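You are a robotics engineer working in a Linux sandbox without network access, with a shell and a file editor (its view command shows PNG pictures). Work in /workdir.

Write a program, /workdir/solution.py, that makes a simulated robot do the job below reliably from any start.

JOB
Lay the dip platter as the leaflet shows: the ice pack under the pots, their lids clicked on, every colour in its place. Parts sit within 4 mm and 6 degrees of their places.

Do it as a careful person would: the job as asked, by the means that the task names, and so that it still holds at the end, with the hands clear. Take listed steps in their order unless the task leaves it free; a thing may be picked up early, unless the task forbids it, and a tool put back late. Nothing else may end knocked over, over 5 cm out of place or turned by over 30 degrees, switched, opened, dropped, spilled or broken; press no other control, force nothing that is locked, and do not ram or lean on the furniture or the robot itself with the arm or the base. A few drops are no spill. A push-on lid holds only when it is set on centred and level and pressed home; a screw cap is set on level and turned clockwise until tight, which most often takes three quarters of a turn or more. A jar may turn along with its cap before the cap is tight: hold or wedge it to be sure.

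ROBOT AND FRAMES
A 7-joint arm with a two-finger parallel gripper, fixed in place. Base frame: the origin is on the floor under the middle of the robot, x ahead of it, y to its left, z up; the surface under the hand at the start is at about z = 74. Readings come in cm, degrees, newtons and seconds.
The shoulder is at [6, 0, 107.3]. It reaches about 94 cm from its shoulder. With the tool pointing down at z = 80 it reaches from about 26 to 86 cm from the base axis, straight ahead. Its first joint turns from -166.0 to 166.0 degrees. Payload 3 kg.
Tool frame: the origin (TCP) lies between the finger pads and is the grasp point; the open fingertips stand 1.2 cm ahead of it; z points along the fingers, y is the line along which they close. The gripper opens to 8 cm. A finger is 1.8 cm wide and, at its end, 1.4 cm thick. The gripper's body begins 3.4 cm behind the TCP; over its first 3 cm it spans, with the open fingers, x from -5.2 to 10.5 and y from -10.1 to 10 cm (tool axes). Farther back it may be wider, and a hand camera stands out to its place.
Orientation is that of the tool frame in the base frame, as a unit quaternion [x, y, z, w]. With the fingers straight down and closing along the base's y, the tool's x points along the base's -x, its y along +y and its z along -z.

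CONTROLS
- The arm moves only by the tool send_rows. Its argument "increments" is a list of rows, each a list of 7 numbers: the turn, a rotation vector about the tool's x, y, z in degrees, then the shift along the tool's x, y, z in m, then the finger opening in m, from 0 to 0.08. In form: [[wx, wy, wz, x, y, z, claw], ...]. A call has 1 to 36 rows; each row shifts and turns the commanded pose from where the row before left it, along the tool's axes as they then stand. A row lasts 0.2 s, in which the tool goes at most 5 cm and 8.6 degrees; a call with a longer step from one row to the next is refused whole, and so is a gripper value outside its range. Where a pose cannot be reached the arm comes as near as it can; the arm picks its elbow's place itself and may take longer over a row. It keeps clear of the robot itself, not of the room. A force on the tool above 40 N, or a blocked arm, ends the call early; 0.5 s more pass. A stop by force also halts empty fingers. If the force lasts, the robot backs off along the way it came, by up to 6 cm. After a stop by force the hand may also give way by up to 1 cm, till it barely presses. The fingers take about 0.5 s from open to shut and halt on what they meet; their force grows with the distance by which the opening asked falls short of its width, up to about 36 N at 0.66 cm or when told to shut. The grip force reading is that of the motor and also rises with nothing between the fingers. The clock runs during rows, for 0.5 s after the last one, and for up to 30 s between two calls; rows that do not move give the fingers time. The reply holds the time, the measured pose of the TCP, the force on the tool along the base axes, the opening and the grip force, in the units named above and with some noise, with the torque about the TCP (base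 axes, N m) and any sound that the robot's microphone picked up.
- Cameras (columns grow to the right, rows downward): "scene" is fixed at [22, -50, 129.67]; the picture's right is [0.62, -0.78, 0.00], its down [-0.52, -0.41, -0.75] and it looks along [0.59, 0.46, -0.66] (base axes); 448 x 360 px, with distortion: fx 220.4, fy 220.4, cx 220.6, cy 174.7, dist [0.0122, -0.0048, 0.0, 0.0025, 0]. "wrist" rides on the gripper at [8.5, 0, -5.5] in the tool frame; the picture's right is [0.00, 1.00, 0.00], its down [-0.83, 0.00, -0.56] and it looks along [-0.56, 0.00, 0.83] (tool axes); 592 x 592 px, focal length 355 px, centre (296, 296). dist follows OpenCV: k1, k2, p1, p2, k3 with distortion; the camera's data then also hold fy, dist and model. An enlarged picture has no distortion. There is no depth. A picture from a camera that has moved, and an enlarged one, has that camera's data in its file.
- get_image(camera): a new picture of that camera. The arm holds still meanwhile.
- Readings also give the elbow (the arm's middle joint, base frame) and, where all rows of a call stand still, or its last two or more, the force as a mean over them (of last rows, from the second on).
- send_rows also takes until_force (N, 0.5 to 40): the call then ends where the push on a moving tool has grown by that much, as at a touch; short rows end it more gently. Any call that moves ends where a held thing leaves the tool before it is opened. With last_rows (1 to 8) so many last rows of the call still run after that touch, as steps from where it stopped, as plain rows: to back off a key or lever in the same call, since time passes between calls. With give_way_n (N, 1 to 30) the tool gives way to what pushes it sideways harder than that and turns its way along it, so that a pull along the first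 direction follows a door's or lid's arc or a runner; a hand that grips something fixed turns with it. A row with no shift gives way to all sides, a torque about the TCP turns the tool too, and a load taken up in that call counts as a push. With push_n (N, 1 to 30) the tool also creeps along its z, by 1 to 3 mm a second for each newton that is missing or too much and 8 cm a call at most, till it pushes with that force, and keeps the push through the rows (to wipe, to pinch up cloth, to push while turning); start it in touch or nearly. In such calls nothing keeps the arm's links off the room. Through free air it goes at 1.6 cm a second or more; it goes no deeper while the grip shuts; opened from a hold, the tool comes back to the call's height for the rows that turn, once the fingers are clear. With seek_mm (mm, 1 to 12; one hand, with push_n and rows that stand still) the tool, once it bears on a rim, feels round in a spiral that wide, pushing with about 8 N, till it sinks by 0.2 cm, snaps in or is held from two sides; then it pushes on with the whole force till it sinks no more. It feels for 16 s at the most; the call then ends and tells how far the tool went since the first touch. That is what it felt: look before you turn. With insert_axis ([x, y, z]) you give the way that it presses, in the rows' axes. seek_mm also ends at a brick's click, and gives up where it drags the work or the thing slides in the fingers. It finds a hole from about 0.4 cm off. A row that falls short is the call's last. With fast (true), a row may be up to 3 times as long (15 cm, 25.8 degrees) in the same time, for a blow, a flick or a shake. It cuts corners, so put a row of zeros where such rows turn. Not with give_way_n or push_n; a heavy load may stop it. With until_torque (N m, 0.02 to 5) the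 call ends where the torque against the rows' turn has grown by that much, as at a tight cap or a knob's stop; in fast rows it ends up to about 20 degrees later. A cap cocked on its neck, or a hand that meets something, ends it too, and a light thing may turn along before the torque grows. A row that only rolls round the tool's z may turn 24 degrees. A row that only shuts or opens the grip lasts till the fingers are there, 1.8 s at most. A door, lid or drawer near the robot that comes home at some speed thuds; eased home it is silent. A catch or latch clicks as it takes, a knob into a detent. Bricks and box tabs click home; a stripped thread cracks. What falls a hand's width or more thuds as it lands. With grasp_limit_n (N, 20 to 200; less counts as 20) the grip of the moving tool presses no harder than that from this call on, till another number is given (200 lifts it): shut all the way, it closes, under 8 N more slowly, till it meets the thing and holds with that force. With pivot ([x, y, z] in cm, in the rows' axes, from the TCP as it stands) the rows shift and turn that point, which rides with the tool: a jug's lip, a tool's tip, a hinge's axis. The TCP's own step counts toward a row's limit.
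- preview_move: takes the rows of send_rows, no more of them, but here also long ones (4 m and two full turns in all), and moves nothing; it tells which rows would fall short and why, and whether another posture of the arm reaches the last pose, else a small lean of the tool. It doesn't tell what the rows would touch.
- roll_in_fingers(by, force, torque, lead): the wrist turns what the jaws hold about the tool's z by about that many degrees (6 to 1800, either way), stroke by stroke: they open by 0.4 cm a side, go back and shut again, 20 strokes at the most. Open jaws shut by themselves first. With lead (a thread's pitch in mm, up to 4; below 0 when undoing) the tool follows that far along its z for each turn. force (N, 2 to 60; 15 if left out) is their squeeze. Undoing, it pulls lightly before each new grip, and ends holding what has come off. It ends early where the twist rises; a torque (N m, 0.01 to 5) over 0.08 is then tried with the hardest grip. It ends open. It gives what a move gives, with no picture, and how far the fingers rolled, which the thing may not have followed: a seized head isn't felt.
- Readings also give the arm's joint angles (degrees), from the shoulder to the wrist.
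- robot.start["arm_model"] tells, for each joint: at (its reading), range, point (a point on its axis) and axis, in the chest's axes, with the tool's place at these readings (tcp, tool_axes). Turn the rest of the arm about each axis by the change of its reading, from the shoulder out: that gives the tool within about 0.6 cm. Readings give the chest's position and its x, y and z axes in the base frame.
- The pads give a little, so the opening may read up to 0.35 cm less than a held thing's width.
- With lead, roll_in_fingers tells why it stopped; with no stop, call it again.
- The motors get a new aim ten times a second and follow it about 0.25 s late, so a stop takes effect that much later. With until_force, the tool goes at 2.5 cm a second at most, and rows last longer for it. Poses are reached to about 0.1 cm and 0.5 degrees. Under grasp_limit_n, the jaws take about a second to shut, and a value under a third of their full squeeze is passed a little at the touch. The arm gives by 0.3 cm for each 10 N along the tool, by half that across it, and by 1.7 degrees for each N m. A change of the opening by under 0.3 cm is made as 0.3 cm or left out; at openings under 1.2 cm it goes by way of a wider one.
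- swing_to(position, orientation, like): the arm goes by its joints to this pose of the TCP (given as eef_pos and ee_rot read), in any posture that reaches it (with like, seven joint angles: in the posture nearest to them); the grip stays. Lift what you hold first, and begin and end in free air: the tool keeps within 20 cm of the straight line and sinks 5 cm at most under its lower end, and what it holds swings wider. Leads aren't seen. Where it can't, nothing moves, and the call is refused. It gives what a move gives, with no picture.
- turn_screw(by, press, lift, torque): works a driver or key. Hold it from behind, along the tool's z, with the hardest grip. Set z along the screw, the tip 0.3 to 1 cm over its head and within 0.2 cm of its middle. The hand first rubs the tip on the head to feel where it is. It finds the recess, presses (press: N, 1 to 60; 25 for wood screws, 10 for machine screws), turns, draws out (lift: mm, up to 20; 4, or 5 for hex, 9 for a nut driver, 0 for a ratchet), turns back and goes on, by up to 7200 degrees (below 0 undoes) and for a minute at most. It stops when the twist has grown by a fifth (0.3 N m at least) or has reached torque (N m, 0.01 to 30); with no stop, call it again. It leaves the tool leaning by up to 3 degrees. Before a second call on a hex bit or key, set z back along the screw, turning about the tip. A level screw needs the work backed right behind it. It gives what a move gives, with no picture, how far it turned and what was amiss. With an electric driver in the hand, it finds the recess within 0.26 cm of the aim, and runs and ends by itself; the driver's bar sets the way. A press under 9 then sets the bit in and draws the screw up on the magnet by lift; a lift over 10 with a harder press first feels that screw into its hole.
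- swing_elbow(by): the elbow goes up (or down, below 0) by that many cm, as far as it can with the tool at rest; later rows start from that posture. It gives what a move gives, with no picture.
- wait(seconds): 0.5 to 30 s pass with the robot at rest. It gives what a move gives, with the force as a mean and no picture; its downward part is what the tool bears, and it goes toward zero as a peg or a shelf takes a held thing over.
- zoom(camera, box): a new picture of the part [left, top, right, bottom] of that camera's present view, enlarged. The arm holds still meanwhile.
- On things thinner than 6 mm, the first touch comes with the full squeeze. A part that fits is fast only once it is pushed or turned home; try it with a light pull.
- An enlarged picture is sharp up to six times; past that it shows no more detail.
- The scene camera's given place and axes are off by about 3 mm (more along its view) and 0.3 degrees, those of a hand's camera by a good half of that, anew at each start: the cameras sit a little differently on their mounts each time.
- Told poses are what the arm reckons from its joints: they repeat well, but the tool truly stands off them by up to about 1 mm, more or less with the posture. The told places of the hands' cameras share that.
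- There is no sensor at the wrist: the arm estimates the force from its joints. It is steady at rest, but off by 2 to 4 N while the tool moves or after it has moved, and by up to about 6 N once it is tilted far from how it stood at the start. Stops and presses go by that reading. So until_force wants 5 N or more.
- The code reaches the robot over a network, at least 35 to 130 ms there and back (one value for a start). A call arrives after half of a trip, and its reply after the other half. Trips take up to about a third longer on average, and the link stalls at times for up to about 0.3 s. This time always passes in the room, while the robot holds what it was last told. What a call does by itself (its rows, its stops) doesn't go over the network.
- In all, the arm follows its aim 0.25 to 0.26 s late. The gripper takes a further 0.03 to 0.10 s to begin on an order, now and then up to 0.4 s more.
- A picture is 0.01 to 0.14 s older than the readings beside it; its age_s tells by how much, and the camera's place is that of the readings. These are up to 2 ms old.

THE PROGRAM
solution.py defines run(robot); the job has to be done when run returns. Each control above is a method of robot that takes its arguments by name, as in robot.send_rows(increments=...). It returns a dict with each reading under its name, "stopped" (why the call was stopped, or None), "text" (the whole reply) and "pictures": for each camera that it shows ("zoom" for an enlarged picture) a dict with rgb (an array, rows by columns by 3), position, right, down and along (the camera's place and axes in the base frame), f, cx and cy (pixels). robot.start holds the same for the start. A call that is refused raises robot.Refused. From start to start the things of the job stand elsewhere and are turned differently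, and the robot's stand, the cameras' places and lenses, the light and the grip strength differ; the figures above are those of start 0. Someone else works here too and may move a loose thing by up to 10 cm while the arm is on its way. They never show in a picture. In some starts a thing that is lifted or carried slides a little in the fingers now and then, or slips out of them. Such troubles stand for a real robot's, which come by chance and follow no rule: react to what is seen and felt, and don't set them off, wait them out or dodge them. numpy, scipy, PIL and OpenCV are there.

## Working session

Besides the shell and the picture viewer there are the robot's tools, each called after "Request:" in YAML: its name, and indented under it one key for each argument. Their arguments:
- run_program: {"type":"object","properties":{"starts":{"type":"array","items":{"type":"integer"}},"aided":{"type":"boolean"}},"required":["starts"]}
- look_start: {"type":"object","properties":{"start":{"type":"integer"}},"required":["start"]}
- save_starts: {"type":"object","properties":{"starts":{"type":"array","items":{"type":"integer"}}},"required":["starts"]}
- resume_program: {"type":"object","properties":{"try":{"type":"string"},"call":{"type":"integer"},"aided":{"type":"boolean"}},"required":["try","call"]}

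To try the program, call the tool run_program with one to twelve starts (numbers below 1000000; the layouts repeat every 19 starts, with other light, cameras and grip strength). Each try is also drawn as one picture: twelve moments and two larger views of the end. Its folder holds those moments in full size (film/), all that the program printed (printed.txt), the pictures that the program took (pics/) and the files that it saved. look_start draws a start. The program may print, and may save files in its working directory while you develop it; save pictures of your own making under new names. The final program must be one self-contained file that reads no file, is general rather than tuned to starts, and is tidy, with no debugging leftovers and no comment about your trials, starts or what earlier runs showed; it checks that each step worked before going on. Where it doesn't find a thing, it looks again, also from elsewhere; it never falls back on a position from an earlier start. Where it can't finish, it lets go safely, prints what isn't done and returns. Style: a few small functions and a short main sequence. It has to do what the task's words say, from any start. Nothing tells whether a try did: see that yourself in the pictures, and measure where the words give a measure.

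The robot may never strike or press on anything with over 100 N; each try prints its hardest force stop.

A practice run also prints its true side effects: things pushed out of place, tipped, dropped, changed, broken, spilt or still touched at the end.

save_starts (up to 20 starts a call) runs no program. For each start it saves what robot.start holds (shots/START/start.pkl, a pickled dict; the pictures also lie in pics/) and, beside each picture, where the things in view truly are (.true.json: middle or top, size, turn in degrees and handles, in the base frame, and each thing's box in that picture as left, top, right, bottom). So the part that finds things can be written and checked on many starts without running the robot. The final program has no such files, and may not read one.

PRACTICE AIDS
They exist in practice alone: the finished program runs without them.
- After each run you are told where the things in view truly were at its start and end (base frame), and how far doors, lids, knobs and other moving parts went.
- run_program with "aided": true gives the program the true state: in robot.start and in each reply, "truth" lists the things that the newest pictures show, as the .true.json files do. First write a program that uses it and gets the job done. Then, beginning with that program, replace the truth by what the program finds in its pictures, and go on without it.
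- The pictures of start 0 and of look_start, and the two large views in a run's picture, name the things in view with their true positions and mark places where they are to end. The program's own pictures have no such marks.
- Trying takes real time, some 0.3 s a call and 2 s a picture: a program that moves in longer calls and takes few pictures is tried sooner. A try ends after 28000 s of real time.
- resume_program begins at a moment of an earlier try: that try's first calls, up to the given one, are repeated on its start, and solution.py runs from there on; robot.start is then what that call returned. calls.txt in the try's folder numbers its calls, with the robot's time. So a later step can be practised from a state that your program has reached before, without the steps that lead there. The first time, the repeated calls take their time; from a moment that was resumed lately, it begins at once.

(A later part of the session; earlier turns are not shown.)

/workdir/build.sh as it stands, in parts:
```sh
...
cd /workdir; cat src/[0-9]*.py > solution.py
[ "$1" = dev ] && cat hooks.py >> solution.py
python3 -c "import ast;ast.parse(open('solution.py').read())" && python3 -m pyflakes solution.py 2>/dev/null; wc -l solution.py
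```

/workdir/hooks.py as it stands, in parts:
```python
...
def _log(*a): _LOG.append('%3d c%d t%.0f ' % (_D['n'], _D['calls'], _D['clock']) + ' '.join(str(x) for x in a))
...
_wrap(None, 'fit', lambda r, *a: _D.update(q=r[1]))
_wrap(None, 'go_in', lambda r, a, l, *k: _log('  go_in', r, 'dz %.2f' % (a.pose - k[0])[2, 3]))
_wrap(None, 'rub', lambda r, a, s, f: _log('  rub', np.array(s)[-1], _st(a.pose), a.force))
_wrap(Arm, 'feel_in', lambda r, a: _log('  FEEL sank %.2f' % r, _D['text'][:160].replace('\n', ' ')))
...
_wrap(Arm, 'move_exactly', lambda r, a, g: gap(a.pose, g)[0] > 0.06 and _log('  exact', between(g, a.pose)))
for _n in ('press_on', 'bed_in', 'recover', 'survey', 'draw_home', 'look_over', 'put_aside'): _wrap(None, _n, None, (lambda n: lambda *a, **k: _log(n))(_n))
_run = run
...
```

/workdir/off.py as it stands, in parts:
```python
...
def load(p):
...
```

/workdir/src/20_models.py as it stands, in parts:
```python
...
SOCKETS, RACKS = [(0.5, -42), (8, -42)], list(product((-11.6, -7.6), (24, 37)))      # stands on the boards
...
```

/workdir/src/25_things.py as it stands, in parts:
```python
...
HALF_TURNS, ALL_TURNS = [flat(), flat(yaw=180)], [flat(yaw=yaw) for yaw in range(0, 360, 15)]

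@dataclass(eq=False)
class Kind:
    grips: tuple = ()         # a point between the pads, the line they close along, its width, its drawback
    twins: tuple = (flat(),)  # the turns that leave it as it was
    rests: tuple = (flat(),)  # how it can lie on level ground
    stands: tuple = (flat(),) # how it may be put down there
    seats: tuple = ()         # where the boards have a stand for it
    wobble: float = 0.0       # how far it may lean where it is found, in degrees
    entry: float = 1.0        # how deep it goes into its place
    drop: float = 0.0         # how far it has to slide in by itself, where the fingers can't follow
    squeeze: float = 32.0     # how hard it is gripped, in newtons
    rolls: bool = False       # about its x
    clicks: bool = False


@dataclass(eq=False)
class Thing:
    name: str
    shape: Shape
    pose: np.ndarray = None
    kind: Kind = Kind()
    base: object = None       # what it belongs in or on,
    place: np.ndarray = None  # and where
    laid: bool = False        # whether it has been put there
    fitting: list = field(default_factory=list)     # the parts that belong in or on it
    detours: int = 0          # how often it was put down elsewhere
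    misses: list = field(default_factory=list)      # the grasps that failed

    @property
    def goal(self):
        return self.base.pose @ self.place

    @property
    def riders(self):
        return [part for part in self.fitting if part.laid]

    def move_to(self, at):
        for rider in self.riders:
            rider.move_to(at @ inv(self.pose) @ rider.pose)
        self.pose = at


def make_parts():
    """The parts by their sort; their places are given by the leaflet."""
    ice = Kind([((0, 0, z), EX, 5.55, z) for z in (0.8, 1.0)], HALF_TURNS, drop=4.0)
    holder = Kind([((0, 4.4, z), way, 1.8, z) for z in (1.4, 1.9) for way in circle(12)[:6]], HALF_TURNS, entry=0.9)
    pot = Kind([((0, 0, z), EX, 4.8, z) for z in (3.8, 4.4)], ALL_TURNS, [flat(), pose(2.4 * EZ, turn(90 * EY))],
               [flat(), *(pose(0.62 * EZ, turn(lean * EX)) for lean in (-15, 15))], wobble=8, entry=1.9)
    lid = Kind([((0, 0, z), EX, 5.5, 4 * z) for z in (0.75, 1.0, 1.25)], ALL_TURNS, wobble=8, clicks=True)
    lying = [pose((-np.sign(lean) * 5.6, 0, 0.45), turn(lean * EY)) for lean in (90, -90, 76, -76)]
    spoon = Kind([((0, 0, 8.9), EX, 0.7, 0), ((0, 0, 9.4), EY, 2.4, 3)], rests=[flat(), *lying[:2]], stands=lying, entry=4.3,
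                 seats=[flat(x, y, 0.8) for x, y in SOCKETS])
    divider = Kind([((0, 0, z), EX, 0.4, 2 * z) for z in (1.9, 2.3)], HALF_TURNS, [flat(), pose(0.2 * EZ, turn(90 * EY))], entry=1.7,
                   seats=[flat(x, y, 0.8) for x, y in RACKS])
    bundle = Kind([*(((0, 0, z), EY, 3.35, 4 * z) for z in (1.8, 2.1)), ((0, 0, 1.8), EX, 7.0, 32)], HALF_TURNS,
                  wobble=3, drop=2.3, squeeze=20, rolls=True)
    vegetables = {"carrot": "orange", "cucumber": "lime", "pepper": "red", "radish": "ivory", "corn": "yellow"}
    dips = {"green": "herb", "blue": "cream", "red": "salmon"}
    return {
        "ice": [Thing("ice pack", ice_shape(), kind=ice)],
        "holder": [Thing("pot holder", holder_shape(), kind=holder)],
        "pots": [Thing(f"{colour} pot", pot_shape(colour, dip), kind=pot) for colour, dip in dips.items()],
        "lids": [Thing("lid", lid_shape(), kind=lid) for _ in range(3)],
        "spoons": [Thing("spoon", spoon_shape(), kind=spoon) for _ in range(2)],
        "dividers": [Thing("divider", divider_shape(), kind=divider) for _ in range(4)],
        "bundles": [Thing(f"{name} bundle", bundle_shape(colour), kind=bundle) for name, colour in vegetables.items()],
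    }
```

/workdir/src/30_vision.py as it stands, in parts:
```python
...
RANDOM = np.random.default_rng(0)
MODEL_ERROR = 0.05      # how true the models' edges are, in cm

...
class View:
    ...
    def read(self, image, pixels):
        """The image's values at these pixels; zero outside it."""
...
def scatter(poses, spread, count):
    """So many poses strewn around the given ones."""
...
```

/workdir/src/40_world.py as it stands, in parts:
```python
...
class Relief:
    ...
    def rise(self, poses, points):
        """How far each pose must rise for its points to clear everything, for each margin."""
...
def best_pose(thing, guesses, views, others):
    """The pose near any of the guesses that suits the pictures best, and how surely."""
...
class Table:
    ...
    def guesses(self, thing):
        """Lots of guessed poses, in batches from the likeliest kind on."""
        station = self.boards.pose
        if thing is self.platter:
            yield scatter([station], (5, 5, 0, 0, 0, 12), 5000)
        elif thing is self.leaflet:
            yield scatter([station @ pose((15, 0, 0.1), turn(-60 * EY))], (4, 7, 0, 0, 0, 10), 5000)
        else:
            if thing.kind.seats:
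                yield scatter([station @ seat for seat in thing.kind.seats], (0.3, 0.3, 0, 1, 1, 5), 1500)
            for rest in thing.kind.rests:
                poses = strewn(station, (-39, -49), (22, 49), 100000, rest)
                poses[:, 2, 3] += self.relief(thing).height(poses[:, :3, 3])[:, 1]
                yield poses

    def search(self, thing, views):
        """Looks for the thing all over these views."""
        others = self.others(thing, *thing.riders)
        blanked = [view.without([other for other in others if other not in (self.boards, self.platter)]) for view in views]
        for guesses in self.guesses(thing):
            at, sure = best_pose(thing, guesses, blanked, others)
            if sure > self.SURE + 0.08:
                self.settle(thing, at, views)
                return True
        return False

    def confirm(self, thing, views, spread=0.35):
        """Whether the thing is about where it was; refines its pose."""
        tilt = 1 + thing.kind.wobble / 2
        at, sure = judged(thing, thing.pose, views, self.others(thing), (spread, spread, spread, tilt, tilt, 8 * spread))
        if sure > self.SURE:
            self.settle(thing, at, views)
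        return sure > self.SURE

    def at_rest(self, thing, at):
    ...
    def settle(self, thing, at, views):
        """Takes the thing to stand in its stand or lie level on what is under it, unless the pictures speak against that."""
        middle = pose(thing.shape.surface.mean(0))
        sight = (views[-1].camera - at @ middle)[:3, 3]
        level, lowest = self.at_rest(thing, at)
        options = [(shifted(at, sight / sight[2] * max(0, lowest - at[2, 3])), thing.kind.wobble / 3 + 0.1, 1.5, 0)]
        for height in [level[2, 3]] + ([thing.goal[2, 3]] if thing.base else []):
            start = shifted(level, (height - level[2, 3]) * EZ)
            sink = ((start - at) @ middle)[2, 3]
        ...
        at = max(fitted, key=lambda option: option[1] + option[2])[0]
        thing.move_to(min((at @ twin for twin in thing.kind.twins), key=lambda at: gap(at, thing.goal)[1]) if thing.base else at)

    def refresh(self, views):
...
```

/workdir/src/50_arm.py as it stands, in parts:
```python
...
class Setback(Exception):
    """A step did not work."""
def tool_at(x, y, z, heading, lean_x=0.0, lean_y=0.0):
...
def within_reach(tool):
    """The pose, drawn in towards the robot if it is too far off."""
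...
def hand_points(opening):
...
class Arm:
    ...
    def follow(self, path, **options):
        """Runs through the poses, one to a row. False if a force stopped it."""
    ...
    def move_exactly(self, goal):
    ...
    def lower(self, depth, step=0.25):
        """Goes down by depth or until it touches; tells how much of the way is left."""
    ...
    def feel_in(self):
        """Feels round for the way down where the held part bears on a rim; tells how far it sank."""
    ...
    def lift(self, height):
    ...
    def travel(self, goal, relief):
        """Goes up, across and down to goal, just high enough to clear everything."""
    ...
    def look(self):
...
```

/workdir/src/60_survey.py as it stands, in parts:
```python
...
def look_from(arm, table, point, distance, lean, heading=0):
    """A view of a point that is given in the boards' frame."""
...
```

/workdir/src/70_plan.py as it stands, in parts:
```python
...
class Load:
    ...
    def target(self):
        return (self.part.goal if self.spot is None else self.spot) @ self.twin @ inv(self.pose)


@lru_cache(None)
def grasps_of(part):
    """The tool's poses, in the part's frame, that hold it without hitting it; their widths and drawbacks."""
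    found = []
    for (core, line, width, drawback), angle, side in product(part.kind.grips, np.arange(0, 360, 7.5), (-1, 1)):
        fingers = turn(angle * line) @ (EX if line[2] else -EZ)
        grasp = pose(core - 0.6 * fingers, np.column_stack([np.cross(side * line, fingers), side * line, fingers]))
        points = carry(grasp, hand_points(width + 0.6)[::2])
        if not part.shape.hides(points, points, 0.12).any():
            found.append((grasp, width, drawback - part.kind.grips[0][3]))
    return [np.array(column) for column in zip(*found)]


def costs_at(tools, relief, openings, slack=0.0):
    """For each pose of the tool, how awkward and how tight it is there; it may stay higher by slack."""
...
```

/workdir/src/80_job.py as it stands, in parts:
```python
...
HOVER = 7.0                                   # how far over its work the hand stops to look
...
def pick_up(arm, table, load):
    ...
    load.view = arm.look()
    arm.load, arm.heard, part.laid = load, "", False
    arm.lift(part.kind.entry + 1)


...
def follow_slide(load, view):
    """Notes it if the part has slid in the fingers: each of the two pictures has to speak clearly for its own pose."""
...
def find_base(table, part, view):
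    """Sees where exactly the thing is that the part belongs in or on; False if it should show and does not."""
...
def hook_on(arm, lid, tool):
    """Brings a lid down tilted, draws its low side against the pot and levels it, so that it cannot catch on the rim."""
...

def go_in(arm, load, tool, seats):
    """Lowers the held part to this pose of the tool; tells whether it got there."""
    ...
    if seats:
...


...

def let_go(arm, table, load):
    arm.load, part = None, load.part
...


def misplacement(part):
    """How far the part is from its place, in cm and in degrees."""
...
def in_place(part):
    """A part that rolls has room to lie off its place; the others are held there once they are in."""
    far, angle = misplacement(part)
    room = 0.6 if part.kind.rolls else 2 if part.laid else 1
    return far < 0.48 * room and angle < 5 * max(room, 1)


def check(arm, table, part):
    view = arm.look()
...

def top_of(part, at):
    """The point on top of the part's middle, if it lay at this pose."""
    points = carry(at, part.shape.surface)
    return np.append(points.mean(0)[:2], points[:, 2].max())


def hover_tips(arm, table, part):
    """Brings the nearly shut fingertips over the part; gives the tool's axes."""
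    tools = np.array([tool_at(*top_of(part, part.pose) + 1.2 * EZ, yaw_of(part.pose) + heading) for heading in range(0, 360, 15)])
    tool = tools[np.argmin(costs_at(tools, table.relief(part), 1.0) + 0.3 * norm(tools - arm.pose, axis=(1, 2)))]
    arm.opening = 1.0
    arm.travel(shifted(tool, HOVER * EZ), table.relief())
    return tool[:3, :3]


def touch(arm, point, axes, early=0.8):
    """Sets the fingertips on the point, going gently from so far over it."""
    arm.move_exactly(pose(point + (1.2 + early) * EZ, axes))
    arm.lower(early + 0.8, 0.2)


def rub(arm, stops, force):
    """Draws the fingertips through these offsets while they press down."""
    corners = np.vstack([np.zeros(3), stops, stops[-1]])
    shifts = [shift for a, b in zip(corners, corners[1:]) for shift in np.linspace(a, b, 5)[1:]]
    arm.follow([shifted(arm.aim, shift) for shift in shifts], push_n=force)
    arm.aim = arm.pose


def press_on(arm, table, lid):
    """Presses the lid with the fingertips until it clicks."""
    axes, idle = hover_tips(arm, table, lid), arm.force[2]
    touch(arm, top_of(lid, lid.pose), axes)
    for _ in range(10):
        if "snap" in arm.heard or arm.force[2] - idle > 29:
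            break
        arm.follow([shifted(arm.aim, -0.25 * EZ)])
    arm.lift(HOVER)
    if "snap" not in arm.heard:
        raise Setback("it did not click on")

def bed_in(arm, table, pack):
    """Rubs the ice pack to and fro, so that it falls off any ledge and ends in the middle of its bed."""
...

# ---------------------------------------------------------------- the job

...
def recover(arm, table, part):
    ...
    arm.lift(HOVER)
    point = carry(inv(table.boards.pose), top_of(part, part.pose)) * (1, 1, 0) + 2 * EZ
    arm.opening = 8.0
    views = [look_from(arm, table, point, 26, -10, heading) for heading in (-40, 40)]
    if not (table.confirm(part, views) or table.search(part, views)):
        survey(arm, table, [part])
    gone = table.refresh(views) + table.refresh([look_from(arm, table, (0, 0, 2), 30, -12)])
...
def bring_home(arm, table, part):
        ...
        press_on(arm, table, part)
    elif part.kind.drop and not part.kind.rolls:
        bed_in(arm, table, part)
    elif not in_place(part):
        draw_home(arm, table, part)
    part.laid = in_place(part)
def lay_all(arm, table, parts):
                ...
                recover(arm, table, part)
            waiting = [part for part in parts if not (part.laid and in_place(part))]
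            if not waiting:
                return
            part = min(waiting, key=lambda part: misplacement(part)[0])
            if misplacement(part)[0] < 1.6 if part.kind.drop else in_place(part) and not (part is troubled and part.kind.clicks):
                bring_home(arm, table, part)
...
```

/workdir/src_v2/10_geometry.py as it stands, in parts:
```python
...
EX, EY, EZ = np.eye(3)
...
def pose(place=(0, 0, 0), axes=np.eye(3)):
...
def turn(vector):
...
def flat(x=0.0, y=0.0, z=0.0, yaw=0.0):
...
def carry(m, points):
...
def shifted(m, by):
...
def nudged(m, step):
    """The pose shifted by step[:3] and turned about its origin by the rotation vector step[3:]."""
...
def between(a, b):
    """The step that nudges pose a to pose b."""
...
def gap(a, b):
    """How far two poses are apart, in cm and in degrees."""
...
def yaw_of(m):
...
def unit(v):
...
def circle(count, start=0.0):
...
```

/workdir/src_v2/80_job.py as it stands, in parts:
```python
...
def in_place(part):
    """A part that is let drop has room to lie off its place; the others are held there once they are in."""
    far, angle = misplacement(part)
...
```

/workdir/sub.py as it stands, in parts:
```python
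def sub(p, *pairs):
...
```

```bash
cd /workdir && grep -B3 -A6 "held thing" runs/020_start40/log.txt | cut -c1-170; cat > ed.py <<'EOF'
exec(open('sub.py').read())
sub('src/30_vision.py', ('MODEL_ERROR = 0.05 ', 'MODEL_ERROR = 0.06 '))
s=open('src/25_things.py').read()
a=s.index('@dataclass(eq=False)\nclass Kind'); b=s.index('@dataclass(eq=False)\nclass Thing')
s=s[:a]+'''@dataclass(eq=False)
class Kind:
    grips: tuple = ()           # a point between the pads, the line they close along, its width, its drawback
    twins: tuple = (flat(),)    # the turns that leave it as it was
    rests: tuple = (flat(),)    # how it can lie on level ground
    stands: tuple = (flat(),)   # how it may be put down there
    seats: tuple = ()           # where the boards have a stand for it
    wobble: float = 8.0         # how far it may lean where it is found, in degrees
    short: float = 0.45         # how far short of its place it may be let go
    drop: float = 0.0           # how far it has to slide in by itself, where the fingers can't follow
    squeeze: float = 32.0       # how hard it is gripped, in newtons
    rolls: bool = False         # about its x
    clicks: bool = False


'''+s[b:]
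a=s.index('    ice = Kind('); b=s.index('    vegetables = ')
s=s[:a]+'''    ice = Kind([((0, 0, z), EX, 5.55, z) for z in (0.8, 1.0)], HALF_TURNS, drop=4.0)
    holder = Kind([((0, 4.4, z), way, 1.8, z) for z in (1.4, 1.9) for way in circle(12)[:6]], HALF_TURNS)
    pot = Kind([((0, 0, z), EX, 4.8, z) for z in (3.8, 4.4)], ALL_TURNS, [flat(), pose(2.4 * EZ, turn(90 * EY))],
               [flat(), *(pose(0.62 * EZ, turn(lean * EX)) for lean in (-15, 15))], short=0.8)
    lid = Kind([((0, 0, z), EX, 5.5, 4 * z) for z in (0.75, 1.0, 1.25)], ALL_TURNS, short=0.6, clicks=True)
    lying = [pose((-np.sign(lean) * 5.6, 0, 0.45), turn(lean * EY)) for lean in (90, -90, 76, -76)]
    spoon = Kind([((0, 0, 8.9), EX, 0.7, 0), ((0, 0, 9.4), EY, 2.4, 3)], rests=[flat(), *lying[:2]], stands=lying, short=1.2,
                 seats=[flat(x, y, 0.8) for x, y in SOCKETS])
    flips, on_end = HALF_TURNS + [pose(2.8 * EZ, turn(180 * axis)) for axis in (EX, EY)], pose(4.45 * EZ, turn(90 * EX))
    divider = Kind([((0, 0, 1.9), EX, 0.4, 0), ((0, 0, 2.3), EX, 0.4, 1), ((0, 1.5, 1.9), EX, 0.4, 3), ((0, 0, 1.4), EZ, 2.8, 5)], flips,
                   [flat(), pose(0.2 * EZ, turn(90 * EY)), on_end], [flat(), on_end], [flat(x, y, 0.8) for x, y in RACKS])
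    bundle = Kind([*(((0, 0, z), EY, 3.35, 4 * z) for z in (1.8, 2.1)), ((0, 0, 1.8), EX, 7.0, 32)], HALF_TURNS,
                  wobble=4, drop=2.3, squeeze=20, rolls=True)
'''+s[b:]
open('src/25_things.py','w').write(s)
sub('src/25_things.py', ("    kind: Kind = Kind()\n", "    kind: Kind = Kind(wobble=0)\n"),
  ("    laid: bool = False        # whether it has been put there\n", "    laid: bool = False        # whether it is home there\n    pressed: bool = False     # whether it was pressed since it was last put down\n"))
sub('src/40_world.py',
 ('''            if thing.kind.seats:
                yield scatter([station @ seat for seat in thing.kind.seats], (0.3, 0.3, 0, 1, 1, 5), 1500)
''','''            if homes := [station @ seat for seat in thing.kind.seats] + ([thing.goal] if thing.base else []):
                yield scatter(homes, (0.3, 0.3, 0, 1, 1, 5), 1500)
'''),
 ('''        for guesses in self.guesses(thing):
            at, sure = best_pose(thing, guesses, blanked, others)
            if sure > self.SURE + 0.08:
                self.settle(thing, at, views)
                return True
        return False
''','''        found = []
        for guesses in self.guesses(thing):
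            found.append(best_pose(thing, guesses, blanked, others))
            if found[-1][1] > 0.65:
                break
        return any(self.settle(thing, at, views) for at, sure in sorted(found, key=lambda pair: -pair[1]) if sure > self.SURE + 0.08)
'''),
 ('''        if sure > self.SURE:
            self.settle(thing, at, views)
        return sure > self.SURE
''','''        return sure > self.SURE and self.settle(thing, at, views)
'''),
 ('''        """Takes the thing to stand in its stand or lie level on what is under it, unless the pictures speak against that."""
''','''        """Takes the thing to stand in its stand or lie level on what is under it, unless the pictures speak against that.
        False if it would hang in the air."""
'''),
 ('''        thing.move_to(min((at @ twin for twin in thing.kind.twins), key=lambda at: gap(at, thing.goal)[1]) if thing.base else at)
''','''        if self.relief(thing).rise(at[None], thing.shape.surface[::5])[0, 2] < -0.8:
            return False
        thing.move_to(min((at @ twin for twin in thing.kind.twins), key=lambda at: gap(at, thing.goal)[1]) if thing.base else at)
        return True
'''))
s=open('src/80_job.py').read()
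a=s.index('def go_in('); b=s.index('def let_go')
s=s[:a]+'''def go_in(arm, load, relief):
    """Lowers the held part, gently from where it comes near anything; tells whether it got to its target."""
    part, tool = load.part, load.lowest(relief)
    if part.kind.clicks and load.spot is None:
        hook_on(arm, part, tool)
        return arm.lower(max(arm.pose[2, 3] - tool[2, 3], 0) + 0.1, 0.2) < part.kind.short
    early = max(relief.rise((tool @ load.pose)[None], part.shape.surface[::3])[0, 3], 0.8) + 0.7
    seats = np.allclose(tool, load.target)
    arm.move_exactly(shifted(tool, early * EZ))
    if arm.lower(early + 0.1 * seats) < part.kind.short:
        return True
    if seats:
        arm.feel_in()
    follow_slide(load, arm.look())
    return seats and (part.pose - load.target @ load.pose)[2, 3] < part.kind.short - 0.1 and gap(arm.pose, load.target)[1] < 5


def put_down(arm, table, load):
    """Brings the part into its place or onto its spot, and lets go once it is in."""
    relief = table.relief(load.part)
    for _ in range(3):
        tool = load.lowest(relief)
        height = max(relief.rise((tool @ load.pose)[None], load.part.shape.surface[::3])[0, 2], 1) + 4.5
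        arm.travel(within_reach(shifted(tool, height * EZ)), relief)
        view = arm.look()
        follow_slide(load, view)
        if load.spot is None and not find_base(table, load.part, view):
            raise Setback("its place has moved")
        relief = table.relief(load.part)
        if go_in(arm, load, relief):
            return let_go(arm, table, load)
        arm.lift(3)
    raise Setback("it does not go in")


'''+s[b:]
a=s.index('def check('); b=s.index('# ---------------------------------------------------------------- the job')
s=s[:a]+'''def top_of(part, at):
    """The point on top of the part's middle, if it lay at this pose."""
    points = carry(at, part.shape.surface)
    return np.append(points.mean(0)[:2], points[:, 2].max())


def look_at(arm, table, part, distance, heading):
    return look_from(arm, table, carry(inv(table.boards.pose), top_of(part, part.pose)) * (1, 1, 0) + 2 * EZ, distance, -10, heading)


def check(arm, table, part):
    """Sees how the part lies that is under the hand; a divider shows only its edge from there."""
    views = [arm.look()]
    if part in table.parts["dividers"]:
        views.append(look_at(arm, table, part, 21, 50))
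    if not (table.confirm(part, views, 0.25) or table.confirm(part, views, 0.6)):
        raise Setback("it is not where it was put")
    if misplacement(part)[0] < 3:
        find_base(table, part, views[0])


# ---------------------------------------------------------------- pressing it home

def hover_tips(arm, table, part):
    """Brings the nearly shut fingertips over the part; gives the tool's axes."""
    tools = np.array([tool_at(*top_of(part, part.pose) + 1.2 * EZ, yaw_of(part.pose) + heading) for heading in range(0, 360, 15)])
    tool = tools[np.argmin(costs_at(tools, table.relief(part), 1.0) + 0.3 * norm(tools - arm.pose, axis=(1, 2)))]
    arm.opening = 1.0
    arm.travel(shifted(tool, HOVER * EZ), table.relief())
    return tool[:3, :3]


def touch(arm, point, axes, early=0.8):
    """Sets the fingertips on the point, going gently from so far over it; tells how far over it they touch."""
    arm.move_exactly(pose(point + (1.3 + early) * EZ, axes))
    return arm.lower(early + 0.8, 0.2) - 0.8


def rub(arm, stops):
    """Draws the fingertips through these offsets while they press down lightly, as far as that goes easily."""
    pressing = shifted(arm.aim, -0.13 * EZ)
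    arm.follow([pressing] * 2)
    for stop in stops:
        arm.follow([shifted(pressing, shift) for shift in np.linspace((arm.aim - pressing)[:3, 3], stop, 5)[1:]], until_force=8)


def press_on(arm, table, lid):
    """Presses the lid with the fingertips until it clicks."""
    axes, idle, lid.pressed = hover_tips(arm, table, lid), arm.force[2], True
    touch(arm, top_of(lid, lid.pose), axes)
    for _ in range(10):
        if "snap" in arm.heard or arm.force[2] - idle > 29:
            break
        arm.follow([shifted(arm.aim, -0.25 * EZ)])
    arm.lift(HOVER)
    if "snap" not in arm.heard:
        raise Setback("it did not click on")


def lies_flat(arm, table, pack):
    """Feels whether the ice pack lies on the floor of its bed; if not, rubs it to and fro so that it falls off its ledge."""
    flat_down = touch(arm, top_of(pack, pack.goal), hover_tips(arm, table, pack), 2.5) < 0.33
    if not flat_down:
        rub(arm, 0.6 * np.array([EX, -EX, EY, -EY]) @ pack.goal[:3, :3].T)
    arm.lift(HOVER)
    return flat_down


def draw_home(arm, table, part):
    """Draws a part that lies loose in its compartment to the middle, with the fingertips on top of it."""
    axes = hover_tips(arm, table, part)
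    check(arm, table, part)
    if not in_place(part):
        length = np.ptp(part.shape.surface, axis=0)
        arms = np.outer((0, -0.35, 0.35), length * (length == length.max()))
        strokes = (carry(part.goal, arms + part.shape.surface.mean(0)) - carry(part.pose, arms + part.shape.surface.mean(0))) * (1, 1, 0)
        k = np.argmax(norm(strokes, axis=1) - (0, 0.12, 0.12))
        stroke = strokes[k] + part.kind.rolls * part.pose[:3, 1] * (strokes[k] @ part.pose[:3, 1])
        touch(arm, top_of(part, part.pose) + part.pose[:3, :3] @ arms[k] - stroke / 4, axes)
        rub(arm, [stroke + 0.06 * unit(stroke)])
        arm.lift(HOVER)
        part.pose = nudged(part.pose, between(part.pose, part.goal) / 2)
        check(arm, table, part)


'''+s[b:]
open('src/80_job.py','w').write(s)
sub('src/80_job.py',
 ('arm.load, arm.heard, part.laid = load, "", False\n    arm.lift(part.kind.entry + 1)', 'arm.load, arm.heard, part.laid, part.pressed = load, "", False, False\n    arm.lift(2.5)'),
 ('> 0.16:', '> 0.12:'),
 ('''    """A part that rolls has room to lie off its place; the others are held there once they are in."""''', '''    """A part that is let drop has room to lie off its place; the others are held there once they are in."""'''),
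 ('room = 0.6 if part.kind.rolls else', 'room = 0.6 if part.kind.drop else'),
 ('''    point = carry(inv(table.boards.pose), top_of(part, part.pose)) * (1, 1, 0) + 2 * EZ
    arm.opening = 8.0
    views = [look_from(arm, table, point, 26, -10, heading) for heading in (-40, 40)]
    if not (table.confirm(part, views) or table.search(part, views)):
''','''    arm.opening = 8.0
    views = [look_at(arm, table, part, 26, heading) for heading in (-40, 40)]
    if not (table.search(part, views) or table.confirm(part, views)):
'''),
 ('''    elif part.kind.drop and not part.kind.rolls:
        bed_in(arm, table, part)
    elif not in_place(part):
''','''    elif part in table.parts["ice"] and not lies_flat(arm, table, part):
        return check(arm, table, part)
    elif not in_place(part):
'''),
 ("in_place(part) and not (part is troubled and part.kind.clicks):", "in_place(part) and not part.pressed:"),
 ('''            waiting = [part for part in parts if not (part.laid and in_place(part))]
''','''            waiting = [part for part in parts if not (part.laid and (in_place(part) or part in table.parts["ice"]))]
'''))
sub('src/70_plan.py', ('''        return (self.part.goal if self.spot is None else self.spot) @ self.twin @ inv(self.pose)
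''','''        return (self.part.goal if self.spot is None else self.spot) @ self.twin @ inv(self.pose)

    def lowest(self, relief):
        """The target, raised as far as the fingers need to open there."""
        return shifted(self.target, max(0, relief.rise(self.target[None], hand_points(self.width + 0.6))[0, 1] + 0.05) * EZ)
'''))
sub('hooks.py', ("'press_on', 'bed_in', 'recover',", "'press_on', 'lies_flat', 'recover',"),
  ("_log('  go_in', r, 'dz %.2f' % (a.pose - k[0])[2, 3]))", "_log('  go_in', r, 'dz %.2f' % (a.pose - l.target)[2, 3]))"),
  ("lambda r, a, s, f: _log('  rub'", "lambda r, a, s: _log('  rub'"))
EOF
python3 ed.py; ./build.sh dev; cat t_far.py t_plan.py
```

```text
 82 c516 t814 plan radish bundle  pick [-0. -0. -0.] put [0. 0. 0.] open 3.9
 82 c519 t818   exact [-0.05  0.09  0.04 -0.23 -0.23 -0.21]
 82 c520 t820   lower (3.0, 0.4) left -0.02 F [ 1.4 -0.6  2.1]
 83 c524 t824     send_rows stopped in row 4: the held thing left the tool; th None F [1.2, -0.4, 0.3] w 2.24 [ -9.34 -19.37   5.29]
 83 c524 t824   !! pick_up it slipped out of the fingers
 83 c524 t824 recover
 85 c534 t839 confirm radish bundle True [0.49, 0.51] [ -9.93 -18.97   2.63] ERR [-0.48  0.39  1.82] yaw -0.8 tilt 1/0 
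 85 c534 t839 confirm platter True [0.76, 0.75, 0.75] [ 0.02  0.02 -0.01] ERR [-0.02  0.06 -0.05] yaw 0.2 tilt 0/0 
 85 c534 t839 confirm lid True [0.73, 0.73, 0.69] [ 4.87 -8.9   7.05]  off 0.26 0.0
 85 c534 t839 confirm lid True [0.76, 0.77, 0.77] [ 4.95 -0.26  7.08]  off 0.38 0.0
1476 solution.py
exec(open('t_base.py').read())
def table_of(n):
    f=f'/tmp/tb{n}.pkl'; tb=Table(); L,V,S=views(n)
    if os.path.exists(f):
        for t,p in zip(tb.things,pickle.load(open(f,'rb'))): t.pose=p
    else:
        tb.boards.pose=S; vs=[V[k] for k in ('high1','left','plat','right','front')]
        for t in tb.things[1:]:
            if not tb.search(t,vs): print('MISSING',t.name)
        pickle.dump([t.pose for t in tb.things],open(f,'wb'))
    global look_from
    look_from=lambda *a: V['leaf']
    read_leaflet(None,tb)
    return tb,S
if __name__=='__main__' and len(sys.argv)==1:
  for n in (25,27,29):
    tb,S=table_of(n); pot=[p for p in tb.parts['pots'] if 'red' in p.name][0]; sp=sorted(tb.parts['spoons'],key=lambda t:(inv(S)@t.pose)[0,3])
    print(n-19,(inv(S)@pot.pose)[:3,3],(inv(S)@pot.pose)[:3,2])
    grasps,widths,_=grasps_of(pot); tools=(pot.pose@np.array(pot.kind.twins)[:,None]@grasps)
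    print('  reachable',np.isfinite(strain(tools.reshape(-1,4,4))).sum())
    op=[p for p in tb.parts['pots'] if p is not pot]
    for lab,wo in (('all',[]),('no pots',op),('no far',op+sp[1:]),('no spoons',op+sp)):
        c=costs_at(tools,tb.relief(pot,*wo),widths+0.8); i=np.unravel_index(c.argmin(),c.shape)
        print('  ',lab,np.isfinite(c).sum(),'best %.1f'%c.min(),stance(inv(S)@tools[i])[3:].round(),'rel %.0f'%np.degrees(np.arccos(-grasps[i[1]][2,2])),'strain %.1f'%strain(tools[i][None])[0])
exec(open('t_far.py').read())
for n in map(int,sys.argv[1:]):
    tb,S=table_of(n); t0=time.time(); print(n-19)
    for parts in tb.parts.values():
        waiting=list(parts)
        for _ in range(len(parts)+4):
            if not waiting: break
            try: ld=next_load(tb,waiting,tool_at(0,0,0,0))
            except Setback as x: print('   FAIL',waiting[0].name,x); break
            part=ld.part; a=stance(ld.grasp); b=stance(ld.target)
            ca=costs_at(ld.grasp[None],tb.relief(part),ld.opening,is_thin(part,part.pose))[0]; cb=costs_at(ld.target[None],tb.relief(part),ld.width+.6,part.kind.drop if ld.spot is None else 1)[0]
            if ld.spot is not None or ca+cb>12+4*part.kind.drop or abs(ld.width-part.kind.grips[0][2])>0.1: print('  %-16s'%part.name,(inv(S)@part.pose)[:3,3],'%s w %.1f pick h %.0f l %.0f c %.1f put h %.0f l %.0f c %.1f'%('PARK' if ld.spot is not None else '',ld.width,a[3],norm(a[4:]),ca,b[3],norm(b[4:]),cb))
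            part.pose=ld.target@ld.pose
            if ld.spot is not None: part.pose=tb.at_rest(part,part.pose)[0]; part.detours+=1
            else: part.pose=part.goal
            if ld.spot is None: waiting.remove(part); part.base.riders.append(part)
    print('   %.0fs'%(time.time()-t0))
```

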